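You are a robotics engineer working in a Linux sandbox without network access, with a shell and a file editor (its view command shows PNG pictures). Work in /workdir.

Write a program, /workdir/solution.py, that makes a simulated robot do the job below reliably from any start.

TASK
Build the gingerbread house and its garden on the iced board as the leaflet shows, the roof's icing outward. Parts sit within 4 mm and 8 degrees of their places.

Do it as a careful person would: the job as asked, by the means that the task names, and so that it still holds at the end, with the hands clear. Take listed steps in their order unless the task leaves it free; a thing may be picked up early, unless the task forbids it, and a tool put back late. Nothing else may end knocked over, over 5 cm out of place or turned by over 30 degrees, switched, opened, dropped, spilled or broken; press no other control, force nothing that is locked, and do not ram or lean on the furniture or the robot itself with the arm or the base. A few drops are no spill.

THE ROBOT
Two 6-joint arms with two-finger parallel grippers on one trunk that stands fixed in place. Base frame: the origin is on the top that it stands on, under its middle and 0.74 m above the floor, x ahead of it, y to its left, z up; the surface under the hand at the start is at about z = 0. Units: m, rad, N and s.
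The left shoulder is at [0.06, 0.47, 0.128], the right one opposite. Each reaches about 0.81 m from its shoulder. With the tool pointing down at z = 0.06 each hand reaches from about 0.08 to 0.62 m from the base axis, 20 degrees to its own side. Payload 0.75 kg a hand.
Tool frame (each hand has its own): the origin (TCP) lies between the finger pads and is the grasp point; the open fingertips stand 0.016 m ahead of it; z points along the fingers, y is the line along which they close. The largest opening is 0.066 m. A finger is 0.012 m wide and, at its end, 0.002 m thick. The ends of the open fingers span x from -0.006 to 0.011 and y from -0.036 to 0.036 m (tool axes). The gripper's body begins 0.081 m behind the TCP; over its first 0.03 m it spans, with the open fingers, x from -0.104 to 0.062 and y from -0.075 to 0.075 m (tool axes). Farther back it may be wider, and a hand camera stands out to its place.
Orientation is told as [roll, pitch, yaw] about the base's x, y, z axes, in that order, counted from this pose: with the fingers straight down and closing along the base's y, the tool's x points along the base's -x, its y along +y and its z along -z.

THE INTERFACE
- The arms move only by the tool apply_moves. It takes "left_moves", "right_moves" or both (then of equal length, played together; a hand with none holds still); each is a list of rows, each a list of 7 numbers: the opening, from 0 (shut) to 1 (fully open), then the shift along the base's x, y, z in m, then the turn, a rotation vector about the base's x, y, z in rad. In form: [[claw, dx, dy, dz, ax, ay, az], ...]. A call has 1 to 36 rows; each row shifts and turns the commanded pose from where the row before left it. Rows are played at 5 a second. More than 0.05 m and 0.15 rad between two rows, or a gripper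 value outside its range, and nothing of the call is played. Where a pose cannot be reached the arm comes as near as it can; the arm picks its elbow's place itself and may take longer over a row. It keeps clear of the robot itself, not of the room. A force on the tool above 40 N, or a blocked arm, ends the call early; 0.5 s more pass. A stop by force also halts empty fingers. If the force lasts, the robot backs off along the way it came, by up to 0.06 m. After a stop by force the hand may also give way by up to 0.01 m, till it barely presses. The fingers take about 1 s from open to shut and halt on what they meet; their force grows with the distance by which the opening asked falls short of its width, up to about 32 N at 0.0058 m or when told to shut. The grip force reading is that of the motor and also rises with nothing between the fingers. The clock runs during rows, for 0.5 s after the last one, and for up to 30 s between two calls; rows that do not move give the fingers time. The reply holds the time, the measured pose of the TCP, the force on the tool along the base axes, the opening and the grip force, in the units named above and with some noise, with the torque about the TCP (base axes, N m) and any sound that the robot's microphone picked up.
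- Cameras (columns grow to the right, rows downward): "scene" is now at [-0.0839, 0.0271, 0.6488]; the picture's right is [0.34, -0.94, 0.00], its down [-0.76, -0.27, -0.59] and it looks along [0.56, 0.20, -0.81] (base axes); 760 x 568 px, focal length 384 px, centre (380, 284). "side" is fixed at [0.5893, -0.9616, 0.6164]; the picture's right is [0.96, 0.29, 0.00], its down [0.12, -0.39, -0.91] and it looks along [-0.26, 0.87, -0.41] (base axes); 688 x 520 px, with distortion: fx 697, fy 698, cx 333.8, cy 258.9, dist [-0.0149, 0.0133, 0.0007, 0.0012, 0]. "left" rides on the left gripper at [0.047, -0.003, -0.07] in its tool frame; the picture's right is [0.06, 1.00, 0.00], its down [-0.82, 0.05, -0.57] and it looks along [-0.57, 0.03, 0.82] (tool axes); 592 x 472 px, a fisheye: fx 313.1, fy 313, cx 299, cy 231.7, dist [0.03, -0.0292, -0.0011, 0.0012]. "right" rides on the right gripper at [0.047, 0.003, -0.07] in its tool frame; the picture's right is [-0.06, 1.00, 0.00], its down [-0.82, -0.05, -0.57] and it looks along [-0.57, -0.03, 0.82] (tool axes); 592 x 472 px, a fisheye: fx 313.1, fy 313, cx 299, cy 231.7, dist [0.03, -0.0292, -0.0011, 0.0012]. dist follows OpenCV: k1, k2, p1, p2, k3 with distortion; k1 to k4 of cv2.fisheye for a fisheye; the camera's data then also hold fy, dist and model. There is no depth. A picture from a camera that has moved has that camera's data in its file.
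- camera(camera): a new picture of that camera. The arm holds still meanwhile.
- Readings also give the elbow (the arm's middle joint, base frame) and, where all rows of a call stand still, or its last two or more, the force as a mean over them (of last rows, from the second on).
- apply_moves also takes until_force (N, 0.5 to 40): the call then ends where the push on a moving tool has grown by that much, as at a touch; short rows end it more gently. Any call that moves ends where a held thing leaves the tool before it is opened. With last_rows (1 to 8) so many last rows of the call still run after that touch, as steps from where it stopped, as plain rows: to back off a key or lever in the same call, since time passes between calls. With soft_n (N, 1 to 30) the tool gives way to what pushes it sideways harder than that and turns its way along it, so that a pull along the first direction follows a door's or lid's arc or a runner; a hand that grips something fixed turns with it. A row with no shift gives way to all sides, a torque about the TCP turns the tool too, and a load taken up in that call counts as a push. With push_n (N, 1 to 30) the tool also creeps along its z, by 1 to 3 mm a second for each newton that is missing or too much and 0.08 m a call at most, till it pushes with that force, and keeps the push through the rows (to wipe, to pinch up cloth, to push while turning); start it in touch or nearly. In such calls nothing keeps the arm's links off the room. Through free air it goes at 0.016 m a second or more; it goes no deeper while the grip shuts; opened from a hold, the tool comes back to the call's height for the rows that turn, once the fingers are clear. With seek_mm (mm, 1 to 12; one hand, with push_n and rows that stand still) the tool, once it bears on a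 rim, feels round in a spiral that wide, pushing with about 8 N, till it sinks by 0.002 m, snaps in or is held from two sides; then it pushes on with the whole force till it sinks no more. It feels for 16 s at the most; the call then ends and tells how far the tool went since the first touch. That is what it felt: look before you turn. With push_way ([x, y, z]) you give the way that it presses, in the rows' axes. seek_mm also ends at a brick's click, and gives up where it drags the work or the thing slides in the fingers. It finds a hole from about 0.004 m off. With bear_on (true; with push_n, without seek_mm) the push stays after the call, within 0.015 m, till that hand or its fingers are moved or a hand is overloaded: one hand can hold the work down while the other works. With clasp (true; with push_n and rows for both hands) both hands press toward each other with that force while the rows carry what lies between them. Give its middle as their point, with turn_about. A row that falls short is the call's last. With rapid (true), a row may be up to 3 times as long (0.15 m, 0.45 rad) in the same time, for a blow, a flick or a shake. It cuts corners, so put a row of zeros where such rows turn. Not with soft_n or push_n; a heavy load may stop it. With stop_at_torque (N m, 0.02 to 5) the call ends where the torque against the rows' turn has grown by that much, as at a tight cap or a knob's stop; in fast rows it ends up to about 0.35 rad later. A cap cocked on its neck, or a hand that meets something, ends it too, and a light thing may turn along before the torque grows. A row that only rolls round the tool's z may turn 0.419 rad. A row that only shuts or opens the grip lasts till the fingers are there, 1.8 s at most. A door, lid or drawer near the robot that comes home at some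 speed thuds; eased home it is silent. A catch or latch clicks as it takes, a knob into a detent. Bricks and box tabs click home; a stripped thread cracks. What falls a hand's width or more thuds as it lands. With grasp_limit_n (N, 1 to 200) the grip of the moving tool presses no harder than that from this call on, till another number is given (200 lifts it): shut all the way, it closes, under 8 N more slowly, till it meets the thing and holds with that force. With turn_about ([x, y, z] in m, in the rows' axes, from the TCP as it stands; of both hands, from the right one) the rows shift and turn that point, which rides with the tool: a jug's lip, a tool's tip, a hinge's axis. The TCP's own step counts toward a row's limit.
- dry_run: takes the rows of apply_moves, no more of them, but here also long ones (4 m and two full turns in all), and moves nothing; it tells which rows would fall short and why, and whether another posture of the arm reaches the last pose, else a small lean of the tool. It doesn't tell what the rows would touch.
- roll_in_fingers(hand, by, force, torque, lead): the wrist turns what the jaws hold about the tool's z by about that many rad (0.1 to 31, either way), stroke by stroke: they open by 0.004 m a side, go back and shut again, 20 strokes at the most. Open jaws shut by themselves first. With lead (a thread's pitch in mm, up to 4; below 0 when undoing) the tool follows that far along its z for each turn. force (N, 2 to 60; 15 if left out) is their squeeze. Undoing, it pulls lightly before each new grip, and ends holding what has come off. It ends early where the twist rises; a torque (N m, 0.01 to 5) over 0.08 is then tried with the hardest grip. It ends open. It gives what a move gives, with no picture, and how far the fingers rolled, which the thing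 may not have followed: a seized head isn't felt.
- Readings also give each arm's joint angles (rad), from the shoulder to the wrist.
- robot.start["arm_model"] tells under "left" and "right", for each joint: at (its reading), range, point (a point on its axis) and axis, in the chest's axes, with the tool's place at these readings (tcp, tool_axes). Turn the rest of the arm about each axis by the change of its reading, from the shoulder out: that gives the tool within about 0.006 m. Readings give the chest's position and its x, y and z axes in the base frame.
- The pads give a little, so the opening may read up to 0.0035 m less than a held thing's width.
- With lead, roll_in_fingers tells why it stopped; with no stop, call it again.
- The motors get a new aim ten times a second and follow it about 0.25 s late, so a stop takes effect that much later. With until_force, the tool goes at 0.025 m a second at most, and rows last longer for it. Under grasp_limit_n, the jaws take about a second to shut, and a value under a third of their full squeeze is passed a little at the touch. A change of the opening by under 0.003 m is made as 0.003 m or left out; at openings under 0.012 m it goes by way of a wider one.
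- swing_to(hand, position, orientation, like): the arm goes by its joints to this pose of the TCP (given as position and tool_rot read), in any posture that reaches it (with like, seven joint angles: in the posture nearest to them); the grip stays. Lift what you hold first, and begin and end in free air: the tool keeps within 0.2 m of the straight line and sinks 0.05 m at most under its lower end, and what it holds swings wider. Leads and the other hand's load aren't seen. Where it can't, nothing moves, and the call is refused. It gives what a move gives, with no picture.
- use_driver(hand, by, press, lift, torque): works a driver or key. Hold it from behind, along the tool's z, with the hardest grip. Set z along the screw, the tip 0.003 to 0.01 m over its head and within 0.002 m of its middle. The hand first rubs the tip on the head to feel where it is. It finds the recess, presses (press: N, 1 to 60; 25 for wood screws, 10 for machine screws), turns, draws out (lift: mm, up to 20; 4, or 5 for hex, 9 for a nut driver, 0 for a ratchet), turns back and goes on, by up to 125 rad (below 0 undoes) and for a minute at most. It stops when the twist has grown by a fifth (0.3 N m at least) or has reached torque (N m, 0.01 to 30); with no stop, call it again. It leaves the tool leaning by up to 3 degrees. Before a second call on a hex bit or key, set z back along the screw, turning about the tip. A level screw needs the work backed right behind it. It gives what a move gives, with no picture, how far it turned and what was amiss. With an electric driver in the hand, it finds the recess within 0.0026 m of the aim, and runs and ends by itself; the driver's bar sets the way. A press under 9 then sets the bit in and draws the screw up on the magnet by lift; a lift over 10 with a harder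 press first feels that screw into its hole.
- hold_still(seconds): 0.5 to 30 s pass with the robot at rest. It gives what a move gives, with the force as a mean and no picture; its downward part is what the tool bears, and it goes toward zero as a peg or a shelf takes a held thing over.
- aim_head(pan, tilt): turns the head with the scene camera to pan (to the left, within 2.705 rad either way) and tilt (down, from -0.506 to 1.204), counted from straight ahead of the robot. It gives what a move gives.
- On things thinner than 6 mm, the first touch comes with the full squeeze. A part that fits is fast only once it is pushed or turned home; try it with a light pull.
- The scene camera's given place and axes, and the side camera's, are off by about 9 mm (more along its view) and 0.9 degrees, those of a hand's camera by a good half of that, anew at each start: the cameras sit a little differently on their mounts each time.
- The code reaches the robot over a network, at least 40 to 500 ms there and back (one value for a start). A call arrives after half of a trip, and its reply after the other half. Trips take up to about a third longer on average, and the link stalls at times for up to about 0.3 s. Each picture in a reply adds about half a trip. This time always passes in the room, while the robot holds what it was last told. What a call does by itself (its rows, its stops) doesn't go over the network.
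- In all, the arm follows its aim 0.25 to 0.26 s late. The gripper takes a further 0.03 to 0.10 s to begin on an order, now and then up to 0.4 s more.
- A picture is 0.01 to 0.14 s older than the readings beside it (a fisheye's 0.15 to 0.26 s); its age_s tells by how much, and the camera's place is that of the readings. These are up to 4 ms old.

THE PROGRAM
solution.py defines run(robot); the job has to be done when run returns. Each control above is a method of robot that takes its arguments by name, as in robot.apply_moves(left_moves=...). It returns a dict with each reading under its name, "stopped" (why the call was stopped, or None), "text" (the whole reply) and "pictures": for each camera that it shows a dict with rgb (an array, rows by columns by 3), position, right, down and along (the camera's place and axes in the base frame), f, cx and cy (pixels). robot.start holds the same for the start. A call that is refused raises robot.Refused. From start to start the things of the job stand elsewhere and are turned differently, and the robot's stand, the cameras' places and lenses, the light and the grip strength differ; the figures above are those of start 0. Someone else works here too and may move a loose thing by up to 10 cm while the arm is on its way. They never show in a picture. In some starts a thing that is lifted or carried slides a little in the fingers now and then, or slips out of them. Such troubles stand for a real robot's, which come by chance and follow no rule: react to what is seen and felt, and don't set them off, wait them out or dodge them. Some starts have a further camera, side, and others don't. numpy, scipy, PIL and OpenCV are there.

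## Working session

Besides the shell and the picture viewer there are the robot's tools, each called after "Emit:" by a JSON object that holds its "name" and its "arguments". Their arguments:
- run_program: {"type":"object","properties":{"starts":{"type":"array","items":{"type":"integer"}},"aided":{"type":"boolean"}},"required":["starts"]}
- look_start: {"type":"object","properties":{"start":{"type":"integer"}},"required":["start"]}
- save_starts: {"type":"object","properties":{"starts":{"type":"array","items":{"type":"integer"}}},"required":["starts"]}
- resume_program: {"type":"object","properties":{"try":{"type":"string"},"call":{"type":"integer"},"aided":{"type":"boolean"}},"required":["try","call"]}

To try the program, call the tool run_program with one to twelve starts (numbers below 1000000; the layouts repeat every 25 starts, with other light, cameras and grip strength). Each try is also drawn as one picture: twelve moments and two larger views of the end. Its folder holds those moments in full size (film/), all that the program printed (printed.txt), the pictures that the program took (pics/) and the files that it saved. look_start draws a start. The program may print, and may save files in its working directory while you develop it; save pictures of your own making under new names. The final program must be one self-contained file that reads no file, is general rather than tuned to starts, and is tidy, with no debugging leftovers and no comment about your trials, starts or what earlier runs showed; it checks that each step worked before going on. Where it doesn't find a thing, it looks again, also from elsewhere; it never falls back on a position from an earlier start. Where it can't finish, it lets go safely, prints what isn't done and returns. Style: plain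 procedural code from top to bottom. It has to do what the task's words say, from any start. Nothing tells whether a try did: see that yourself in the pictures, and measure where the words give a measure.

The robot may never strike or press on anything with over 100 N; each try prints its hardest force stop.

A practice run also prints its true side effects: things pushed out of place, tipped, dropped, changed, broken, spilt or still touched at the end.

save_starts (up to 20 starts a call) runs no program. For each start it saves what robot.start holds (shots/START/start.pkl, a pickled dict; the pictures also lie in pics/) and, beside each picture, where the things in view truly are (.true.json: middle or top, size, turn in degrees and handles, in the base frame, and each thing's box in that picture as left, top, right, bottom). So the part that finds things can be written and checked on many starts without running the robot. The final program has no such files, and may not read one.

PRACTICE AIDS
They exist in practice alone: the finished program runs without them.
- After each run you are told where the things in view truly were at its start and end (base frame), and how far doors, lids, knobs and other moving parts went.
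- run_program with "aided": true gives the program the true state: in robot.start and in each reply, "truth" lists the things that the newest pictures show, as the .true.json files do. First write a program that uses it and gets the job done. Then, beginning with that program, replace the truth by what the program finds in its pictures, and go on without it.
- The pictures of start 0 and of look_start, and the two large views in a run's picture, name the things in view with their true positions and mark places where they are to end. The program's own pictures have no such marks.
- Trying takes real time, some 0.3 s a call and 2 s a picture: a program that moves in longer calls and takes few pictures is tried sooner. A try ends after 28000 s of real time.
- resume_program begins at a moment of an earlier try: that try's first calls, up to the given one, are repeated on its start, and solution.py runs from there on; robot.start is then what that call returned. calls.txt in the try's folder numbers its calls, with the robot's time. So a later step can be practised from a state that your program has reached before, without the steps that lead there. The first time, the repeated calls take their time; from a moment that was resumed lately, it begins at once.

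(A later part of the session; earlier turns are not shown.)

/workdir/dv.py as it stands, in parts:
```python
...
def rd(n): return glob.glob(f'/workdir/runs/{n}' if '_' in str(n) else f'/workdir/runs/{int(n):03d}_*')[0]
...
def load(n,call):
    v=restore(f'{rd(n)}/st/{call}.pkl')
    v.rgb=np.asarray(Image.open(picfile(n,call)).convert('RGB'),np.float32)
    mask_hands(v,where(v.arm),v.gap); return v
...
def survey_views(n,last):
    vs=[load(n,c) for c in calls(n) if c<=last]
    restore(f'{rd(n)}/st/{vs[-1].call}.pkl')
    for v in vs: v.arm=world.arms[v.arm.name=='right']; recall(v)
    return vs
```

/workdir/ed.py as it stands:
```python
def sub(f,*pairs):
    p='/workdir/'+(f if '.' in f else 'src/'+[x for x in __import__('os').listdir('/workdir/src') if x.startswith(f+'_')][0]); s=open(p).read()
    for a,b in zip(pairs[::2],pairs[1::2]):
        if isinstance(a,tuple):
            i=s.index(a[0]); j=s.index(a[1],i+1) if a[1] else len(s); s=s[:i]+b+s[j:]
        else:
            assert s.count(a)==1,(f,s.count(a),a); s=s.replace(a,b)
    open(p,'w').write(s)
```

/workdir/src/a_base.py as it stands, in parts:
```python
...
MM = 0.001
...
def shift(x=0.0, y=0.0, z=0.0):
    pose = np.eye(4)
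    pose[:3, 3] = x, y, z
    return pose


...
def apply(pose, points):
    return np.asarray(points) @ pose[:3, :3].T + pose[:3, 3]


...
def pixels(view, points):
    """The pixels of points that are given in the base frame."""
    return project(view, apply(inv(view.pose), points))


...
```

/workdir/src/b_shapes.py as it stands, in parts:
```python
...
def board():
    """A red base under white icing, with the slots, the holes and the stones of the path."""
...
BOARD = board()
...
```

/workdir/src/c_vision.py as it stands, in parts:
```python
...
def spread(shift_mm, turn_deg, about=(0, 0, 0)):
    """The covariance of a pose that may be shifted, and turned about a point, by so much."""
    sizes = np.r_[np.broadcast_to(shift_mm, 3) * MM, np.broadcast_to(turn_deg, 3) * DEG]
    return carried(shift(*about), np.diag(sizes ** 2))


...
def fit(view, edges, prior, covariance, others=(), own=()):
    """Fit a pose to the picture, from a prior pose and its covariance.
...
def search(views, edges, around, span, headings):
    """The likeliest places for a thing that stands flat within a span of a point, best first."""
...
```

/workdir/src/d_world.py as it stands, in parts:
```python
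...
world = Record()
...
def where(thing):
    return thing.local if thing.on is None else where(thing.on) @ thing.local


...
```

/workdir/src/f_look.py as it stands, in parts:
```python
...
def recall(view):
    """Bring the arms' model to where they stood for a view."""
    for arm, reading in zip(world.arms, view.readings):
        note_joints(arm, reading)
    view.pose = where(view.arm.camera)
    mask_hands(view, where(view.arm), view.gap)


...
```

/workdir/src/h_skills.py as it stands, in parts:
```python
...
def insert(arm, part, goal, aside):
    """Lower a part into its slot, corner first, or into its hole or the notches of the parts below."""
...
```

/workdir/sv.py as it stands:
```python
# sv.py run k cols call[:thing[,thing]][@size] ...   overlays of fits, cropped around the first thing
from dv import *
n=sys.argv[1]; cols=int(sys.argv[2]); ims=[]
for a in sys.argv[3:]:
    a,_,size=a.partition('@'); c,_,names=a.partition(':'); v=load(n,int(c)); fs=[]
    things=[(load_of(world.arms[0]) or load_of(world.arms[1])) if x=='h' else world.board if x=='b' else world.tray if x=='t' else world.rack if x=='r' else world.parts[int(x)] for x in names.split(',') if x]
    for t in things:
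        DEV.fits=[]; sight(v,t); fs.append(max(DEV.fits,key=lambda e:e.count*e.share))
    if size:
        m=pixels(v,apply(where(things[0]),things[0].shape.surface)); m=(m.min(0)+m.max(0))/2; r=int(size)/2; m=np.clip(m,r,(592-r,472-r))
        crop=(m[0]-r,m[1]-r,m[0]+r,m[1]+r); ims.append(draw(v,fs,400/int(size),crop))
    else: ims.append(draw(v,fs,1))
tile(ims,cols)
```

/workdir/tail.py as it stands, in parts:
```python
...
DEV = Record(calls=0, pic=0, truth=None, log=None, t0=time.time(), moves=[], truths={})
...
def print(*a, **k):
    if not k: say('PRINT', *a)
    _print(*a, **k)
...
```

```bash
cd /workdir; cat > cl <<'E'
#!/bin/bash
sed -E 's/ +/ /g; s/\[ /[/g; s/\. / /g; s/\.\]/]/g; s/-0 /0 /g; s/array//; s/, / /g; s/runs\/[0-9]+_start//; s/\/log.txt//' | cut -c1-${1:-150}
E
chmod +x cl; grep -h "RESULT" runs/016_*/log.txt | grep -E "roof|stick" | ./cl | sed -E 's/RESULT//; s/ panel//; s/candy//; s/^\[[0-9]+\]//' | paste - - - | head -16; python3 sv.py 016_start42 3 640:h,b@130 646:h,b@130 657:h,b@130 629:14@250 638:h,b@250 636:b > /dev/null
```

```text
  roof [-0.3 -1 -0.1] 0.3 true (([0.2 -1.1 0.4]) 45)	  roof [-0.1 -0.3 -0.1] 0.4 true (([0.5 0.1 0.4]) 45)	   stick [0.4 1.3 -1 ] 0.2 true (([-0. 1. -1]) 22)
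  roof [0.6 -0.3 -0.9] 0.3 true (([1.8 0.3 0.4]) 45)	  roof [1.2 -0.7 -0.7] 0.2 true (([0.9 -0.3 -0.6]) 45)	   stick [-0.1 -0.8 -1.2] 0.2 true (([1.3 -1  -1 ]) 0)
  roof [0.3 -3.7 -1.9] 0.7 true (([1.7 -3.7 -0.6]) 45)	  roof [0.5 -3.2 -0.6] 1.0 true (([1.7 -3.7 -0.6]) 45)	  roof [0.4 -3.1 -0.6] 0.9 true (([1.7 -3.7 -0.6]) 45)
  roof [0.5 -3.1 -0.6] 0.9 true (([1.7 -3.7 -0.6]) 45)	  roof [0.4 -3.1 -0.6] 0.9 true (([1.7 -3.7 -0.6]) 45)	  roof [0.6 -3.1 -0.5] 0.9 true (([1.7 -3.7 -0.6]) 45)
  roof [0.6 -3.1 -0.5] 0.9 true (([1.7 -3.7 -0.6]) 45)	  roof [0.5 -3.1 -0.5] 0.9 true (([1.7 -3.7 -0.6]) 45)	  roof [0.5 -3.1 -0.6] 1.0 true (([1.7 -3.7 -0.6]) 45)
  roof [0.5 -3.1 -0.6] 0.9 true (([1.7 -3.7 -0.6]) 45)	  roof [0.5 -3.1 -0.6] 0.9 true (([1.7 -3.7 -0.6]) 45)	  roof [0.4 -3.1 -0.7] 0.9 true (([1.7 -3.7 -0.6]) 45)
  roof [0.4 -3.1 -0.6] 0.9 true (([1.7 -3.7 -0.6]) 45)	  roof [0.4 -3.1 -0.6] 0.9 true (([1.7 -3.7 -0.6]) 45)	  roof [0.4 -3.1 -0.6] 0.9 true (([1.7 -3.7 -0.6]) 45)
  roof [1 -2.8 -0.7] 2.1 true (([1.7 -3.7 -0.6]) 45)	  roof [0.3 -3.6 -0.9] 1.3 true (([1.7 -3.7 -0.6]) 45)	  roof [0.2 -3.5 -0.8] 1.2 true (([1.7 -3.7 -0.6]) 45)
  roof [0.3 -2.9 -0.8] 0.8 true (([1.7 -3.7 -0.6]) 45)	  roof [0.9 1.1 -0.8] 0.7 true (([0.9 0.7 -0.6]) 45)	   stick [1.5 0 -0.7] 0.5 true (([1.3 0  -1 ]) 0)
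  roof [0.7 0.9 -0.9] 0.7 true (([1  1.7 -0.6]) 45)	  roof [0.7 -0.2 -0.6] 0.9 true (([1.2 0.4 0.4]) 45)	   stick [2 -0.3 -1 ] 0.1 true (([1.4 -1  -1 ]) 112)
  roof [0 1.1 -0.9] 0.6 true (([-0.2 1.4 -0.6]) 45)	  roof [-0.3 1.7 -1.4] 0.7 true (([-0.2 2.6 -0.6]) 45)	   stick [-0.2 -1.1 -0.9] 0.2 true (([-0.7 -0.6 -1 ]) 0)
  roof [-0.3 -0.9 -1.7] 0.6 true (([0.1 -1.4 -0.6]) 45)	  roof [-0.3 -0.5 -1.1] 0.5 true (([-0.7 -0.6 -0.6]) 45)	   stick [-1.4 -0.6 -0.3] 0.5 true (([-1.2 -5  -1 ]) 0)
  roof [-0.8 0.3 -0.7] 0.4 true (([0.2 -0.2 -0.6]) 45)	  roof [-0.4 -1.4 -0.7] 0.2 true (([0.4 -1.8 0.4]) 45)	   stick [-1.4 -0.7 -1.2] 0.0 true (([-0.2 -1  -1 ]) 5)
  roof [1.1 0.2 -1.1] 0.4 true (([0.3 -0.7 -0.6]) 45)	  roof [0.5 -1.2 -2.1] 0.5 true (([-0.4 -2  -0.6]) 45)	   stick [0.1 -1.2 -1.3] 0.8 true (([0  -0.9 -1 ]) 0)
  roof [-0.1 -0.4 -0.7] 0.5 true (([0.4 0  0.4]) 45)	  roof [0.1 1.5 -0.8] 0.5 true (([0.6 1  -0.6]) 45)	   stick [0.3 0.5 -1.2] 0.5 true (([1. -0. -1]) 9)
  roof [-0.4 0.6 -1.5] 0.7 true (([0.3 0.8 -0.6]) 45)	  roof [-0.4 -3.3 -1.1] 0.4 true (([0.4 -3.9 -0.6]) 45)	  roof [-0.7 -2.7 -1.1] 0.2 true (([0.4 -3.9 -0.6]) 45)
```

View /workdir/v/a.png

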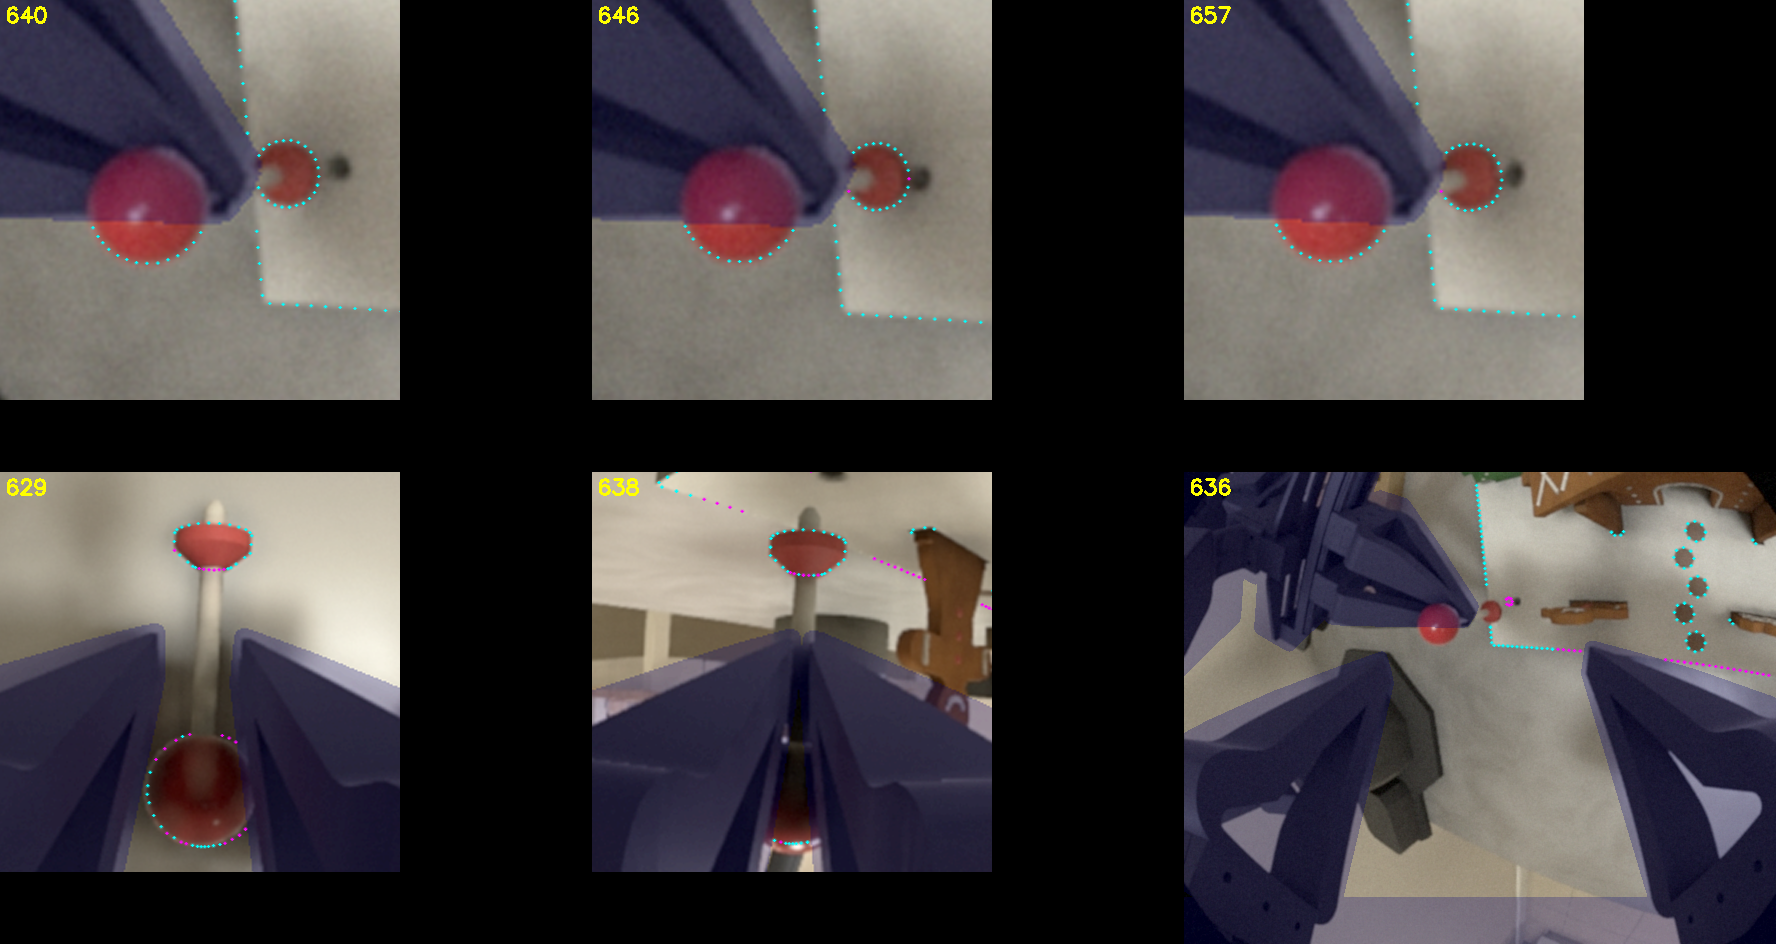

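```bash
cd /workdir; cat > /tmp/t.py <<'E'
import sys; sys.path.insert(0,'/workdir')
from dv import *
DEV.log=open('/dev/null','w')
k=5; xs=np.arange(-145*k,145*k)/k; ys=np.arange(110*k,-110*k,-1)/k
G=np.stack(np.meshgrid(xs,ys,[16.0]),-1)[:,:,0]*MM; acc=[]; 
for s in (26,27,28,30,31,32,33,34,35,36,42,43):
    n=f'016_start{s}'; last=int([l for l in open(rd(n)+'/log.txt') if 'surveyed' in l][0].split()[3-0].strip('[]')) if 0 else 42
    for v in survey_views(n,last):
        recall(v)
        r=fit(v,BOARD.edges,where(world.board),spread(2,1))
        if r.count>200 and r.share>.8:
            sp=np.float32(pixels(v,apply(r.pose,G))); im=cv2.remap(v.rgb.mean(2),sp[...,0],sp[...,1],cv2.INTER_CUBIC)
            ok=cv2.remap(v.hidden,sp[...,0],sp[...,1],cv2.INTER_NEAREST,borderValue=1)==0
            bg=cv2.medianBlur(np.uint8(np.clip(im,0,255)),151)+1.; acc.append(np.where(ok,im/bg,np.nan)[::1,::1].astype(np.float16))
    if len(acc)>24: break
A=np.nanmedian(np.float32(acc),0); sys.stdout.write(f'{len(acc)}\n')
m=np.uint8(A<0.72); c,l,st,ce=cv2.connectedComponentsWithStats(m)
for i in range(1,c):
    x,y,w,h,a=st[i]
    if a>200: sys.stdout.write(f'centre {xs[0]+ce[i][0]/k:.1f} {ys[0]-ce[i][1]/k:.1f} size {w/k:.1f} {h/k:.1f}\n')
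cv2.imwrite('/workdir/v/a.png',cv2.resize(np.uint8(np.clip(A*200,0,255)),None,fx=.5,fy=.5))
E
python3 /tmp/t.py 2>&1 | grep -v Warn
```

```text
31
centre -42.8 32.0 size 7.2 126.0
centre 43.0 31.7 size 7.4 126.0
centre -106.7 19.9 size 33.8 7.2
centre 106.9 19.9 size 33.8 7.2
centre 3.9 -27.9 size 11.2 11.2
centre -4.1 -43.9 size 11.2 11.0
centre 3.9 -59.9 size 11.2 11.2
centre -115.3 -72.1 size 5.0 5.2
centre 122.1 -72.0 size 5.8 5.2
centre -4.1 -75.9 size 11.2 11.2
centre -57.7 -74.9 size 37.8 7.6
centre 58.1 -74.9 size 67.0 7.2
centre 3.9 -91.9 size 11.2 11.0
```

```bash
cd /workdir; python3 - <<'E'
from ed import sub
sub('b','for x in (-122, 122)]','for x in HOLES.values()]','def board():','HOLES = {"yellow": 122, "red": -115.4}\n\n\ndef board():')
sub('z','for colour, side in (("yellow", 1), ("red", -1)):','for colour, x in HOLES.items():','shift(0.122 * side, -0.072, 0.008)','shift(x * MM, -0.072, 0.008)')
E
n=$(grep -m1 "CK.*nudge" runs/016_start28/log.txt | sed -E 's/\[([0-9]+)\].*/\1/'); ./lg 016_start28 $((n-16)) $((n+14)) 130; grep -l "true (array(\[-1.2, -5" runs/016_*/log.txt
```

```text
[194] sight 194r board NO 33/0.80s-1 33/0.80s-1 33/0.80s-1 33/0.80s-1
[194] sight 194r roof panel ok 114/0.93s0 [-1.6 -0.4 -0.7 -0.1 0.4 0 ]
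[195] travel right [266.5 129.2 228.4] err [2.3 -3.7 5.3 0.4 0.1 -0.3] cpu 0.0
[196] sight 196r board ok 133/1.00s2 [0.3 -0.9 -0.3 -0.1 -0.1 0 ]
[196] sight 196r roof panel ok 121/0.96s4 [-0.6 0 -0.1 -0.1 0 0.1]
[197] glide l err [-0.7 0.6 3.6 0.2 0.2 -0.1] F [6.0, -5.9, 2.4]
[198] glide l err [0.3 0.8 -1.2 0 0 -0.3] F [6.6, -7.4, 2.4]
[199] sight 199l board ok 129/0.98s4 [-0.5 -0.2 0.6 -0.1 0.1 0 ]
[199] sight 199l roof panel ok 100/0.83s9 [-0.2 0.1 -0.7 -0.1 -0.1 -0.1]
[200] glide l err [0.8 0.6 0.1 0.2 -0.3 0.2] F [6.3, -6.3, 2.0]
[201] sight 201r board ok 115/1.00s1 [0 0 -0.1 0 0 -0.1]
[201] sight 201r roof panel ok 107/0.97s7 [-0.1 -0.4 -0.1 0 0 0 ]
[202] glide l err [-0.3 -0.9 -0.1 0 -0.1 0.2] F [6.5, -6.7, 2.8]
[203] glide l err [-1.6 0.8 0.7 0.2 0.1 -0.1] F [-7.0, 8.2, -3.5]
[204] glide l err [0.4 0.1 -3 -0.3 -0.1 -0.1] F [9.1, -10.3, 2.2]
[205] glide l* err [1.4 1.5 0.1 0.2 -0.2 0.1] F [9.8, -9.4, 1.6]
[206] glide l* err [0.4 2 -0.4 -0.1 0 -0.1] F [8.3, -9.7, 0.9]
[207] glide l* err [2 0.7 1.6 0.4 -0.2 0.1] F [-7.9, 9.7, -3.8]
[208] glide l err [0.9 0.2 -0.2 0.1 0.1 -0.2] F [-7.1, 9.0, -4.6]
[209] sight 209l board ok 143/0.86s1 [-0.4 0 0.1 0 0 0 ]
[209] sight 209l roof panel ok 114/0.97s26 114/0.97s26 114/0.97s26 115/0.98s26 [3.6 2 -1.1 0.6 0.2 -0.3]
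[210] sight 210r board ok 124/1.00s2 [0.2 -0.2 -0.2 0 0 0 ]
[210] sight 210r roof panel NO 47/0.50s-1
[210] RESULT roof panel [0.3 -3.7 -1.9] 0.7 true (array([1.7, -3.7, -0.6]), 45)
[210] === CK 210 nudge roof panel t 546
[211] travel right [298.1 -301 276.1] err [1.9 -1 -6.1 -0.7 -0.9 0 ] cpu 0.1
[212] travel left [363.8 159.7 204.3] err [0 0.4 0.3 -0.4 0.2 0.4] cpu 0.1
[213] sight 213l board ok 130/0.84s3 [0.3 0 0.1 0 -0.1 0 ]
[213] sight 213l roof panel ok 137/0.95s0 [0 0 0 0 0 0]
[214] travel left [242.1 194.4 159.5] err [-1.7 -2.5 -2.7 1.2 0.2 -0.8] cpu 0.1
[215] travel right [348.8 88.7 161.3] err [-0.6 -5.9 2.8 0.4 0.4 -0.1] cpu 0.0
[216] sight 216r board ok 190/0.95s3 [0.3 -0.3 0.3 0 0 0.2]
[216] sight 216r roof panel ok 122/0.95s27 119/0.92s35 121/0.94s28 119/0.92s36 [0 -2.1 -1 -1 -0.1 0.1]
[217] sight 217l board ok 259/0.91s2 [-0.1 -1 -0.1 -0.2 0 0 ]
[217] sight 217l roof panel NO 12/0.92s-1 12/0.92s-1 12/0.92s-1 13/0.93s-1
[218] glide l err [1.2 -0.6 0 -0.2 -0.1 0.1] F [-0.8, -2.1, 3.7]
[219] glide l err [-0.3 0.4 -0.3 -0.2 0 0 ] F [2.8, -7.9, -0.9]
[220] glide l* err [1.4 0.3 0.7 0 0.2 0.4] F [-3.0, 5.7, -0.5]
[221] glide l err [0.1 1.7 0.9 -0.2 0.1 0.1] F [2.8, -1.1, -5.8]
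[222] sight 222l board ok 262/0.92s1 [-0.1 -0.5 0.1 -0.1 0 0 ]
[222] sight 222l roof panel NO 8/1.00s-1 8/1.00s-1 8/1.00s-1 8/1.00s-1
[223] sight 223r board ok 187/0.95s1 [0.1 -0.1 0 0 0 0 ]
[223] sight 223r roof panel ok 121/0.94s17 [3.3 0.1 -0.1 -0.9 0.2 -0.2]
[223] RESULT roof panel [0.5 -3.2 -0.6] 1.0 true (array([1.7, -3.7, -0.6]), 45)
[223] === CK 223 nudge roof panel t 572
[224] travel left [393 229.1 173.8] err [-0.8 -2.5 1.3 -0.2 -0.3 0.2] cpu 0.1
runs/016_start33/log.txt
```

```bash
cd /workdir; cat > tf.py <<'E'
# largest force changes per run: call, hand, force
import pickle,glob,sys,numpy as np,re
for d in sorted(glob.glob(f'/workdir/runs/{sys.argv[1]}*')):
    L=open(d+'/log.txt').read().split('\n'); cur=''; out={}
    for l in L:
        if '=== CK' in l: cur=' '.join(l.split()[3:7])
        m=re.search(r'glide (.)\*? err.* F (\[.*\])',l)
        if m:
            F=np.array(eval(m[2]))
            if abs(F[2])>16 and 'lollipop' not in cur: out[cur]=max(out.get(cur,(0,)),(abs(F[2]),l.split()[0]))
    print(d[-2:],'; '.join(f'{k} {v[0]:.0f}{v[1]}' for k,v in out.items()).replace('set_down','sd'))
E
python3 tf.py 016; grep -h REPLY runs/016_*/log.txt | cut -c1-160 | head -20
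```

```text
26 
27 
28 
30 830 sd gingerbread man 16[843]
31 227 sd side wall 16[304]; 306 sd side wall 16[377]; 393 sd side wall 17[460]; 478 sd side wall 17[490]; 744 sd pointed tree 25[777]
32 
33 267 take lower tree 26[273]
34 
35 62 sd side wall 18[105]; 152 sd side wall 20[179]
36 247 sd lower tree 22[262]; 525 sd pointed tree 31[537]
42 
43 
[856] REPLY None ['heard: thud']
[274] REPLY stopped in row 4 (right hand): the force on the tool passed its limit at 41 N (the readings are from after the stop); the commanded pose is now the 
[681] REPLY None ['heard: thud']
```

```bash
cd /workdir; python3 sv.py 016_start28 4 216:4@300 217:4@400 201:h@300 210:4@300 >/dev/null; n=$(grep -m1 "CK.*set_down candy" runs/016_start33/log.txt | sed -E 's/\[([0-9]+)\].*/\1/'); ./lg 016_start33 $n 275 130 | grep -v "glide l err"
```

```text
[220] === CK 220 set_down candy stick left q [-0.7 0.3 1.4 0 1.5 2.5] t 563
[221] travel left [394.9 183.9 190.1] err [-1.5 -0.1 -0.5 -0.3 0.2 -0.2] cpu 0.1
[222] travel right [305.4 85.2 224.9] err [6.7 -6.2 3.7 0.6 0.7 0.1] cpu 0.0
[223] sight 223r board ok 61/0.73s3 61/0.73s3 61/0.73s3 61/0.73s3 [1 1.4 -0.3 0.1 -0.1 -0.2]
[223] sight 223r candy stick ok 43/0.54s3 42/0.53s-1 42/0.53s-1 43/0.53s3 [-2 0 -4.5 0 -0.3 0 ]
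[226] sight 226l board ok 171/0.96s1 [0.5 -0.6 0.1 -0.1 -0.1 0.1]
[226] sight 226l candy stick ok 61/0.63s10 [-0.6 0 -1.4 0 -0.3 0 ]
[228] sight 228r board ok 58/0.73s1 58/0.73s1 58/0.73s1 58/0.73s1 [-0.1 0.1 -0.1 0 0 0 ]
[228] sight 228r candy stick ok 57/0.72s10 [0.3 -0.1 0.8 -0.1 0 0 ]
[236] sight 236l board ok 172/0.95s1 [0.2 -0.3 -0.1 0 0 0 ]
[236] sight 236l candy stick ok 79/0.66s3 79/0.66s3 76/0.63s4 79/0.66s5 [-1.3 0.3 0 -1.3 0 0 ]
[237] sight 237r board ok 57/0.74s1 57/0.74s2 57/0.74s2 57/0.74s2 [-0.1 0.1 0 0 0 0 ]
[237] sight 237r candy stick ok 59/0.76s35 63/0.80s37 62/0.79s37 61/0.78s37 [-0.3 -1.2 0.6 0.8 0.1 0 ]
[237] RESULT candy stick [-1.4 -0.6 -0.3] 0.5 true (array([-1.2, -5 , -1 ]), 0)
[237] === CK 237 take lower tree half left grip [-1 0 31.8 178.5 0 23.5] cost 0.8 t 597
[238] travel right [299.6 -299.9 276.6] err [0.4 0.1 -6.5 -0.5 -1.2 0.4] cpu 0.0
[241] travel left [305.4 -16.4 81.8] err [-2.2 2.1 1.7 -0.4 -0.5 0 ] cpu 0.2
[242] sight 242l tray ok 243/0.86s3 [-1.2 -0.7 -0.1 -0.1 0.1 0 ]
[242] sight 242l lower tree half ok 60/0.90s2 [-0.4 0.1 0.2 0.2 0 0.2]
[246] sight 246l tray ok 181/0.79s1 [0.1 -0.3 -0.1 -0.1 0 0 ]
[246] sight 246l lower tree half ok 48/0.79s3 [0 -0.1 0.2 0 -0.1 -0.2]
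[247] closed 0.0044 33.2
[248] === CK 248 set_down lower tree half left q [-0.4 0.1 2.1 -0.3 0.9 -1.7] t 617
[250] travel left [369.7 299.4 71 ] err [-0.7 -0.9 0.4 -0.1 0 -0.5] cpu 0.2
[251] travel right [257.6 199.7 147 ] err [8.4 -2.6 8.5 0.8 1.1 -0.5] cpu 0.1
[252] sight 252r board ok 129/0.93s1 [0.4 -0.1 0.3 0 0 0 ]
[252] sight 252r lower tree half ok 34/0.92s3 [0.1 0.2 0.3 -0.1 -1.2 -0.2]
[254] sight 254l board ok 69/0.87s2 [-0.8 -0.5 -0.5 -0.1 0.2 -0.1]
[254] sight 254l lower tree half ok 28/0.68s12 [0.9 0.1 -0.3 -0.1 0.1 -0.7]
[256] sight 256r board ok 121/0.94s2 [0.1 0 -0.1 0 0 0 ]
[256] sight 256r lower tree half ok 31/0.89s5 [-0.4 -0.3 -0.1 0 0.2 0 ]
[260] glide l* err [0.9 0.2 0.1 0.2 0.2 -0.1] F [1.3, -0.2, 4.5]
[261] glide l* err [-0.1 0 -0.1 -0.1 0.2 -0.1] F [-1.7, 2.3, 3.2]
[262] glide l* err [-0.1 1 0.1 0.1 0 0 ] F [1.8, -0.6, 3.8]
[263] sight 263r board ok 109/0.92s0 [-0.1 -0.1 0 0 0 0 ]
[263] sight 263r lower tree half NO 13/1.00s-1 13/1.00s-1 13/1.00s-1 13/1.00s-1
[263] INSERT lower tree half True [0.1 1 0.1 0.1 0 0 ]
[266] sight 266l board ok 106/0.88s7 [-1.1 0.2 -0.3 0.1 0.1 0.2]
[266] sight 266l lower tree half ok 54/0.84s5 [-0.1 0.5 -0.8 0.4 0.2 1 ]
[267] sight 267r board ok 109/0.93s1 [0.1 0 0 0 0 0 ]
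[267] sight 267r lower tree half ok 38/0.95s2 [0.2 0.2 0.7 0 0 -0.1]
[267] RESULT lower tree half [0.1 0.4 -0.1] 1.1 true (array([0.1, -1.5, 0 ]), 0)
[267] === CK 267 take lower tree half right grip [4 0 32.5 0 150 0 ] cost 1.1 t 670
[269] travel right [308.4 -128.9 87 ] err [-3.4 -1.1 -2 0.5 -0.4 -0.1] cpu 0.2
[270] sight 270r tray ok 205/0.72s0 205/0.72s0 205/0.72s0 205/0.72s0 [-0.3 0 0.2 0 0.1 -0.1]
[270] sight 270r lower tree half NO 6/0.08s-1
[271] glide r err [-3.2 -7.2 -7.4 1.3 -1.4 -0.1] F [1.2, -3.5, 14.0]
[272] glide r err [-2.5 -7.3 -7.2 1.2 -1.1 0.3] F [-0.4, -8.0, 18.9]
[273] glide r err [-3.1 -7.1 -6.8 1.1 -0.8 0.3] F [0.8, -8.4, 26.3]
[274] REPLY stopped in row 4 (right hand): the force on the tool passed its limit at 41 N (the readings are from after the stop); 
[274] PRINT lower tree half: the right arm was stopped: stopped in row 4 (right hand): the force on the tool passed its limit at 4
```

View /workdir/v/a.png

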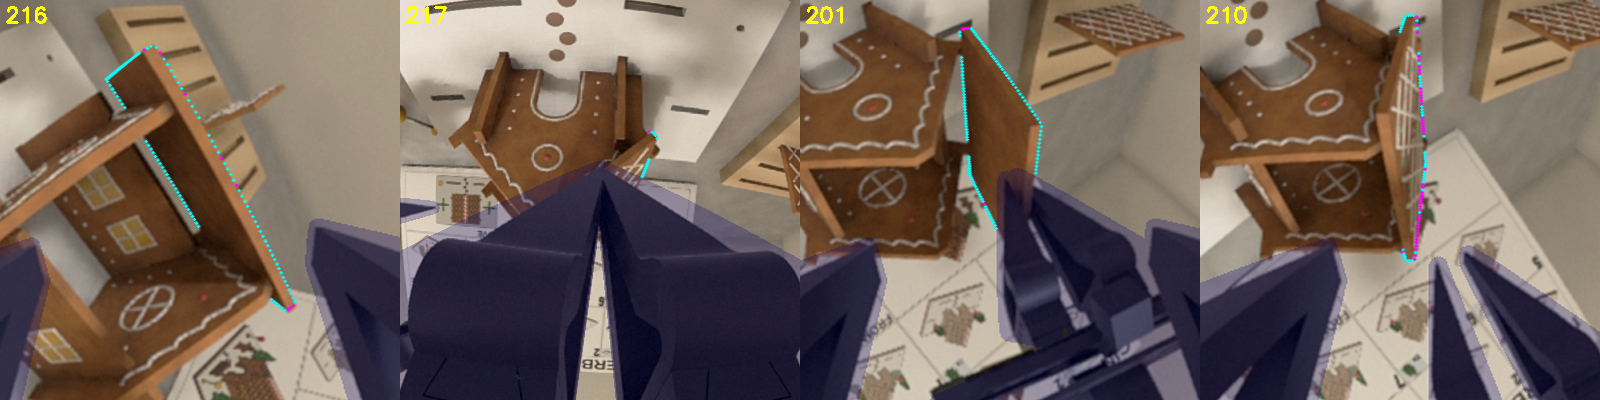

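```bash
cd /workdir; cat > tt.py <<'E'
# tt.py run name from to : true poses of things with that name over calls (changes only)
import pickle,sys,glob,numpy as np
T=pickle.load(open(glob.glob(f'/workdir/runs/{sys.argv[1]}*')[0]+'/truths.pkl','rb')); last=[]
for c in sorted(T):
    if int(sys.argv[3])<=c<=int(sys.argv[4]):
        for t in T[c]:
            if sys.argv[2] in t['name']:
                k=np.r_[np.array(t['centre'])*1000,t['yaw'],t['tilt']]
                if not any(abs(k-l).max()<=float((sys.argv+[1.5])[5]) for l in last): print(c,t['name'][-12:],k.astype(int)); last.append(k)
E
python3 tt.py 016_start33 "lower tree" 0 300 3; python3 sv.py 016_start33 3 242:t 270:t,8 > /dev/null; ./lg 016_start33 274 290 120 | grep -v "glide"
```

```text
1 er tree half [311 -32  42 -90   0]
1 er tree half [ 311 -116   42  -90    0]
248 er tree half [310 -31 139 -89   1]
249 er tree half [388 309 108 -80   6]
250 er tree half [368 294  65 -91   0]
253 er tree half [367 292  55 -92   8]
255 er tree half [367 291  50 -91   8]
260 er tree half [367 291  43 -91   8]
262 er tree half [368 294  37 -91   1]
269 er tree half [ 316 -116   42  -90   10]
271 er tree half [ 318 -115   41  -90   17]
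274 er tree half [ 319 -114   40  -89   21]
286 er tree half [ 308 -113  140  -90    0]
287 er tree half [360  56  87 -92   1]
288 er tree half [360  80  66 -92   0]
292 er tree half [361  80  51 -92   7]
293 er tree half [360  79  56 -92   7]
300 er tree half [360  80  43 -92   7]
[274] REPLY stopped in row 4 (right hand): the force on the tool passed its limit at 41 N (the readings are from after t
[274] PRINT lower tree half: the right arm was stopped: stopped in row 4 (right hand): the force on the tool passed its 
[276] === CK 276 take lower tree half right grip [-4 0 32.5 -173.9 0 46.6] cost 1.1 t 691
[278] travel right [304.1 -131.6 83.6] err [0.6 2.9 -0.8 -0.3 -0.1 -0.2] cpu 0.0
[279] sight 279r tray ok 231/0.78s1 [-0.5 -0.2 0.2 0 0.1 0 ]
[279] sight 279r lower tree half ok 66/0.87s4 [0 -0.5 -0.2 -0.1 0 -0.4]
[284] sight 284r tray ok 140/0.76s1 [-0.3 -0.1 0 0 0 0 ]
[284] sight 284r lower tree half ok 50/0.96s8 [-1 0.1 -0.4 0.2 0 0 ]
[285] closed 0.0044 33.0
[286] === CK 286 set_down lower tree half right q [1 0.8 1.1 0.3 0.9 -0.7] t 707
[288] travel right [358.7 81.6 77.5] err [-0.6 1 -0.5 0.2 -0.6 0.1] cpu 0.1
[290] travel left [262.9 109 163.2] err [0.9 -3.6 -0.3 -0.4 -0.7 -0.3] cpu 0.1
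```

View /workdir/v/a.png

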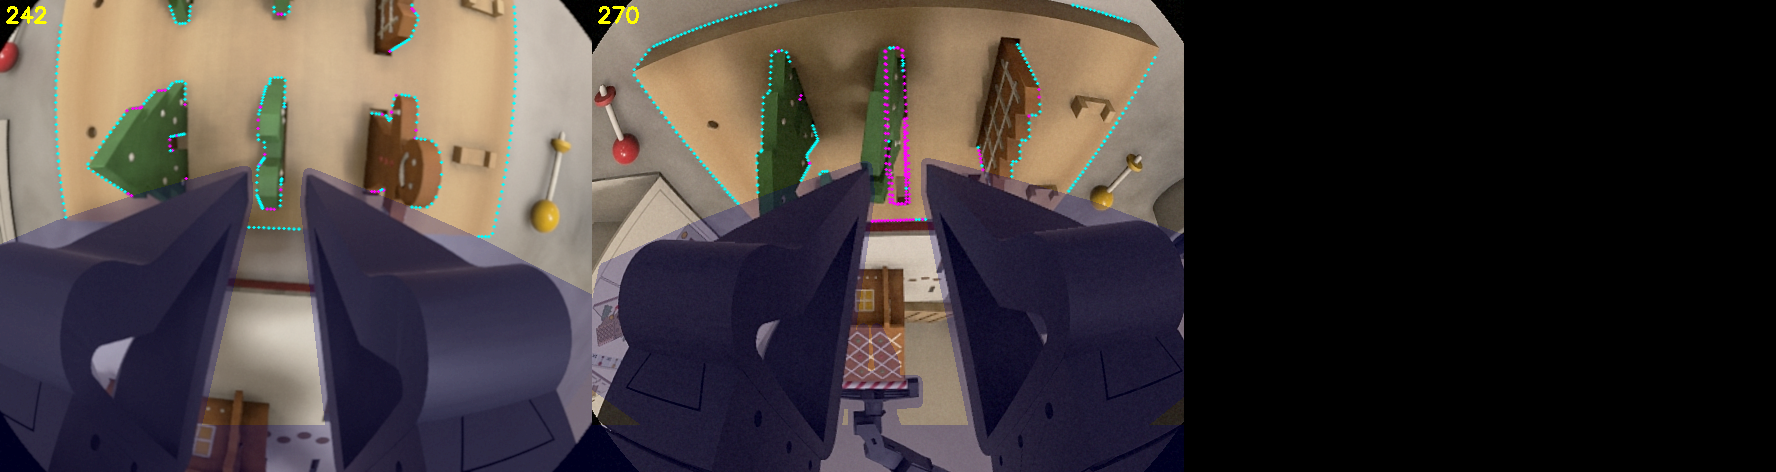

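```bash
cd /workdir; cat > st.py <<'E'
# steps per part, compact
import glob,sys,re
for d in sorted(glob.glob(f'/workdir/runs/{sys.argv[1]}*')):
    out=[];last=''
    for l in open(d+'/log.txt'):
        w=l.split()
        if '=== CK' in l and w[4]!='surveyed':
            name=w[5][:3] if w[5]!='gingerbread' else 'man'
            if name!=last or (w[4]=='take' and out[-1][0] in 'SN'): out.append('| '+name); last=name
            hand=[x[0] for x in w if x in('left','right')]
            out.append({'take':'T','set_down':'S','hand_over':'H','nudge':'N','lay_aside':'A'}[w[4]]+''.join(hand)+(w[3] if len(sys.argv)>2 else ''))
        elif 'INSERT' in l and 'False' in l: out[-1]+='x'
        elif 'PRINT' in l and ':' in l and out and 'Not done' not in l: out[-1]+='!'
        elif 'thud' in l: out[-1]+='(thud)'
        elif ' closed ' in l and len(sys.argv)>3: out[-1]+=f'({float(w[2])*1000:.1f})'
    print(d.split('start')[1],re.sub(r'( N){3,}',' N*',re.sub('x{4,}',lambda m:f'x{len(m[0])}',' '.join(out))))
E
python3 st.py 016
```

```text
26 | sid Tl Slx | sid Tl Slx | doo Tl Sl | win Tl Sl | roo Tl Sl | roo Tl Sl | can Tl Sl | low Tl Sl | low Tr Sr | poi Tl H H H H H H H!!!!! A Tl H H H H H H Sl | man Tl Sl | fen Tr Srxxx | yel Tr H Slx6! Slx5 | yel Tl Slx5 | red Tr!!!!!
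27 | sid Tl Sl | sid Tl Sl | doo Tl Sl | win Tl Sl | roo Tl Sl | roo Tl Sl | can Tl Sl | low Tl Slx | low Tr Sr | poi Tr H H H H H Sl | poi Tr!!!!! A | man Tl Sl | fen Tr Srx6! Srx6! Srx!!!!! | red Tl Slx6! Slx6! Slx6! Slx6! Slx6! A
28 | sid Tl Slxx | sid Tl Sl | doo Tl Sl | win Tl Sl | roo Tl Sl N* | roo Tl Sl | can Tl Sl | low Tl Sl | low Tr Sr | poi Tl Sl | poi Tr!!!!! A | man Tl Slx | fen Tr Sr | yel Tl Sl | red Tl Slx6! Slx6! Slx6! H H Slx6! Slx!
30 | sid Tl Sl | sid Tl Slx6! Sl | doo Tl Sl | win Tl Sl | roo Tl Sl | roo Tl Sl | can Tr H Sl | low Tl Sl | low Tr Srx | poi Tl Sl | poi Tr H H H H H H Sr | man Tl Slx6! Slx6! Slx6! Slx | fen Tr Sr! Sr | yel Tr Sr | red Tr H Slx6! Slx6! Slx5! | red Tl H H Slx6! Slx6! A
31 | sid Tl Slx6! Slx5 | sid Tl Slx6! Slx6! Slx6! Slx6! Slx6! A | low Tl Sl | low Tl Sl | poi Tr H H H Slx6! H(thud) H H H H H Sl | poi Tl Sl | man Tl Sl | fen Tl Sl | yel Tr H Sl | red Tl! Tl H H Slx6! Slx6! Slx4! | red Tl Slx6! A
32 | sid Tl Slx | sid Tl Sl | doo Tl Sl | win Tl Sl | roo Tl Sl | roo Tl Sl | can Tl Sl | low Tl Sl | low Tl Sl | poi Tl H!!!!! A Tr H H H H H H H H H H H H H H H H H H H A | man Tl Sl | fen Tl Sl! Sl! Sl | yel Tr H Sl | red Tl H H Slx6! Slx6! Slx6! Slx6! Slxx!
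33 | sid Tl Sl | sid Tl Sl | doo Tl Sl | win Tl Sl | roo Tl Sl | roo Tl Sl | can Tl Sl | low Tl Sl | low Tr! Tr Sr | poi Tl H!!!!! A Tl Sl | man Tl Sl | fen Tl Sl | yel Tl Sl | red Tr H Slx6! Slx6! Slx6! Slx6! Slx6! A
34 | sid Tl Sl | sid Tl Sl | doo Tl Sl | win Tl Sl | roo Tl Sl | roo Tl Sl | can Tl Sl | low Tl Sl | low Tr Sr | poi Tl H H Sl | poi Tl H H H H H H H H H! H H H H H H H H H H A! | man Tr!!!!! A | fen Tr H(thud) H Srxxx | yel Tr Sr | red Tr!!
35 | sid Tl Slx6! Slx6! H Sr!!! | sid Tl Sl | low Tl Sl | low Tl H H Slxxx!!!!! | poi Tl H H H H H H H H H Srx6! H H H H H H H H H A | man Tl Sl | fen Tl Sl!!!!!!!!!!
36 | sid Tl Sl | sid Tl Sl | doo Tl Sl | win Tl Sl | roo Tl Sl | roo Tl Sl | can Tl Sl | low Tl Slx | low Tl Slxx! | poi Tl H H H H Sl | poi Tl H H H H H H Slxx | man Tl Slx | fen Tl Slx5 | yel Tr Sr | red Tr H Slx6! Slx6! Slx6! Slxxx!!
42 | red Tl A | sid Tl Slx | sid Tl Sl | doo Tl Sl | win Tl Sl | roo Tl Sl | roo Tl Sl | can Tl Sl | low Tl Sl | low Tr Sr | poi Tl H!!!!! A Tl H H Sl | man Tl Sl | fen Tr Sr | yel Tr Sr | red Tr H Slx6! Sl | red Tl Slx6! Slx6! Slx6! Slx6! A
43 | sid Tl Sl | sid Tl Sl | doo Tl Sl | win Tl Sl | roo Tl Sl | roo Tl Sl N* | can Tl Sl | low Tl Sl | low Tl Sl | poi Tl!!!!! A Tl H!!!!! A | man Tl Slx6! Slx6! Slx | fen Tl Slx5 | yel Tr H Sl!!!!!
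```

```bash
cd /workdir; python3 st.py 016_start32 1 | cut -c1-200; ./lg 016_start32 114 176 110 | grep -v "sight.*\(board\|rack\)"; python3 tt.py 016_start32 "window" 0 1200 2
```

```text
32 | sid Tl42 Sl51x | sid Tl83 Sl92 | doo Tl109 Sl117 | win Tl135 Sl143 | roo Tl164 Sl172 | roo Tl187 Sl195 | can Tl213 Sl221 | low Tl235 Sl245 | low Tl265 Sl274 | poi Tl294 H305!!!!! A319 Tr326 H337 
[114] glide l err [-0.9 0 -0.2 0 -0.2 -0.4] F [1.6, -0.3, 5.2]
[115] sight 115l door gable ok 117/0.77s2 [-0.1 -0.3 0 0 -0.1 0 ]
[116] closed 0.0045 33.0
[117] === CK 117 set_down door gable left q [-0.9 0 1.9 0 1.3 2.4] t 355
[119] travel left [269.4 197.9 222.6] err [-1.2 -1.1 3.6 0.6 -0.4 -0.2] cpu 0.1
[120] travel right [317.4 109.6 180.5] err [-5 -4.6 1.1 0.5 0.3 0.2] cpu 0.0
[121] sight 121r door gable ok 202/0.79s1 202/0.79s1 202/0.79s1 200/0.78s1 [-0.8 -0.5 2.2 -0.4 -0.2 0.2]
[122] glide l err [-0.2 1 1.4 0.2 0.1 -0.3] F [6.8, -9.5, 3.4]
[123] glide l err [-0.1 0.8 -0.1 0.2 0.1 0 ] F [0.7, -2.4, 3.6]
[124] sight 124l door gable ok 63/0.78s13 [0.4 0.1 -0.1 0 0.1 0.1]
[125] glide l err [-0.6 0.9 1.9 0.2 0.1 0.4] F [2.1, -1.8, 4.5]
[126] sight 126r door gable ok 205/0.84s3 [0 -0.1 -0.3 -0.1 0 0 ]
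[127] glide l err [-0.1 0.2 0 0 0.1 0.1] F [2.1, -2.4, 3.4]
[128] glide l* err [-0.5 -0.1 -0.9 0 0.1 0.1] F [1.0, -0.6, 3.9]
[129] glide l* err [-0.3 -0.3 -0.8 -0.2 -0.1 -0.1] F [0.4, -2.1, 3.9]
[130] glide l* err [-0.4 0.1 0.3 0 0 0.2] F [0.8, -0.8, 4.2]
[131] sight 131r door gable ok 111/0.87s2 [0.3 -0.3 -0.6 -0.2 -0.2 -0.1]
[131] INSERT door gable True [0 -0.3 -0.3 -0.2 -0.3 0.1]
[133] glide l err [0.5 0.1 0 0.1 0.4 -0.2] F [0.4, 1.1, -6.3]
[134] sight 134l door gable ok 92/0.84s6 [0 1 -0.3 0.1 -0.7 0.1]
[135] sight 135r door gable ok 126/0.88s6 [0 -0.3 0.1 -0.3 0.5 0 ]
[135] RESULT door gable [-0.2 0.8 -0.2] 0.2 true (array([-0.1, 0.8, 0.5]), 0)
[135] === CK 135 take window gable left grip [0.9 0 110.2 0 180 0 ] cost 0.2 t 402
[137] travel left [397.1 465.3 162.8] err [0.4 -0.4 -2.6 0 -0.4 -0.3] cpu 0.0
[138] sight 138l window gable ok 141/0.90s1 [-0.2 -0.2 -0.1 -0.2 0 0.1]
[139] glide l err [0.3 0.2 1.6 0.2 0.1 -0.2] F [1.3, 0.4, 4.4]
[140] glide l err [-0.3 -0.2 -0.4 -0.1 0.2 0.3] F [1.5, 0.2, 6.0]
[141] sight 141l window gable ok 126/0.83s3 [-0.4 -0.1 0 0.1 0 0 ]
[142] closed 0.0037 33.2
[143] === CK 143 set_down window gable left q [-1.1 0.2 1.6 0 1.3 2.3] t 414
[145] travel left [256 112.6 225.7] err [0.9 -1 0.2 0.7 0.2 -0.8] cpu 0.2
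[146] travel right [315.6 23.5 216.4] err [1.5 1.4 -1.6 -0.6 0.1 -0.1] cpu 0.0
[147] sight 147r window gable ok 119/0.94s5 [-11.2 -1.7 1.8 -1 5.3 -0.1]
[148] glide l err [1.2 3.7 2.3 0.8 0.2 -1.1] F [-4.4, 6.3, -2.6]
[149] glide l err [-0.7 -0.5 -1.3 -0.3 -0.1 -0.2] F [-5.6, 9.2, -5.9]
[150] sight 150l window gable ok 40/0.68s8 [0.5 0.6 0.7 0.2 0 -0.3]
[151] glide l err [0.2 -0.1 -2.7 0 -0.1 0 ] F [6.9, -12.9, 4.0]
[152] sight 152r window gable ok 111/0.86s5 [-0.4 -0.1 0 0 0.1 0.1]
[153] glide l err [1.4 0.8 0.6 0.1 0.1 -0.1] F [-5.1, 9.0, -6.4]
[154] glide l err [1.3 0.8 0.8 0.2 -0.2 0 ] F [-4.8, 8.0, -4.9]
[155] glide l err [0.7 1.2 0.5 0.1 -0.2 0 ] F [-5.5, 9.4, -5.0]
[156] glide l* err [-0.1 2.1 0.2 0.1 0.2 -0.3] F [6.3, -11.7, 3.7]
[157] glide l* err [-0.3 1.5 1.3 0.3 0.1 0 ] F [0.6, -0.9, 4.8]
[158] glide l* err [-1.5 0.8 1.8 0.2 0.2 -0.1] F [0.3, -2.1, 4.0]
[159] sight 159r window gable ok 101/0.89s1 [0 0.1 -0.8 0.1 0.3 0.1]
[160] glide l* err [0.1 0.9 0.5 0.1 -0.1 0 ] F [-5.6, 8.4, -3.7]
[160] INSERT window gable True [0.1 0.9 0 0.1 -0.1 0 ]
[162] glide l err [1 0 1 0.1 -0.1 0 ] F [0.2, -1.5, -6.8]
[163] sight 163l window gable NO 77/0.77s28
[164] sight 164r window gable ok 105/0.93s3 [-0.3 0.9 -1 0.1 0.4 -0.1]
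[164] RESULT window gable [0.1 0.7 -1 ] 0.4 true (array([-1.1, 2.1, 0.5]), 1)
[164] === CK 164 take roof panel left grip [0.8 0 72 0 180 0 ] cost 0.3 t 449
[166] travel left [278.8 451 122.8] err [-0.2 0.4 -0.7 -0.1 -0.1 0.2] cpu 0.1
[167] sight 167l roof panel ok 86/0.85s0 [-0.1 0 0 0.1 0 -0.1]
[168] glide l err [0.3 -0.3 1.5 0.3 0 0.1] F [1.3, 0.6, 5.7]
[169] glide l err [-0.4 0.2 -0.1 0.3 0.1 -0.2] F [1.0, 0.3, 4.6]
[170] sight 170l roof panel ok 82/0.84s1 [-0.1 -0.1 -0.1 0 0 0 ]
[171] closed 0.0038 33.5
[172] === CK 172 set_down roof panel left q [-1 0 1.8 0.3 1.1 -2.5] t 462
[174] travel left [304.3 150.2 189 ] err [0.5 -0.7 0.3 0.2 -0.1 -0.2] cpu 0.1
[175] travel right [340.1 52.3 206.8] err [0.5 -1 0.6 0.2 0.1 -0.1] cpu 0.0
[176] sight 176r roof panel ok 75/0.91s0 [0.9 0.2 -0.4 0 0 0.2]
1 window gable [396 470  70 -83   0]
143 window gable [396 471 168 -84   0]
144 window gable [292 162 206 176   2]
145 window gable [264 114 171 171   6]
148 window gable [256 110 161 169   2]
149 window gable [258 112 158 170   0]
151 window gable [258 112 150 170   1]
153 window gable [256 112 153 170   1]
156 window gable [257 110 145 170   1]
157 window gable [257 111 115 170   1]
158 window gable [258 111  79 170   1]
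```

```bash
cd /workdir; python3 - <<'E'
import pickle,glob,re,collections
for d in sorted(glob.glob('runs/016*')):
    T=pickle.load(open(d+'/truths.pkl','rb'))
    keys=set(k for c in T for t in T[c] for k in t); names=set(t['name'] for c in T for t in T[c])
    g=[float(l.split()[3]) for l in open(d+'/log.txt') if ' closed ' in l]
    print(d[-2:],max(g),min(g),keys-{'name','centre','size','yaw','tilt','foot_top_z','box'},len(names))
E
sed -n '140,146p' runs/016_start32/calls.txt | cut -c1-200; python3 sv.py 016_start32 4 141:3 147:h 163:3 164:3 >/dev/null
```

```text
26 21.7 0.0 set() 11
27 33.3 32.3 set() 11
28 33.7 32.4 set() 11
30 33.7 32.3 set() 11
31 33.7 32.3 set() 11
32 34.0 32.5 set() 11
33 33.5 32.3 set() 11
34 33.5 32.5 set() 11
35 33.3 32.2 set() 11
36 33.7 32.6 set() 11
42 30.5 29.5 set() 11
43 33.7 32.5 set() 11
140 317.1 s apply_moves
141 317.1 s camera
142 318.5 s apply_moves
143 321.6 s apply_moves
144 328.2 s apply_moves
145 329.7 s apply_moves
146 332.8 s apply_moves
```

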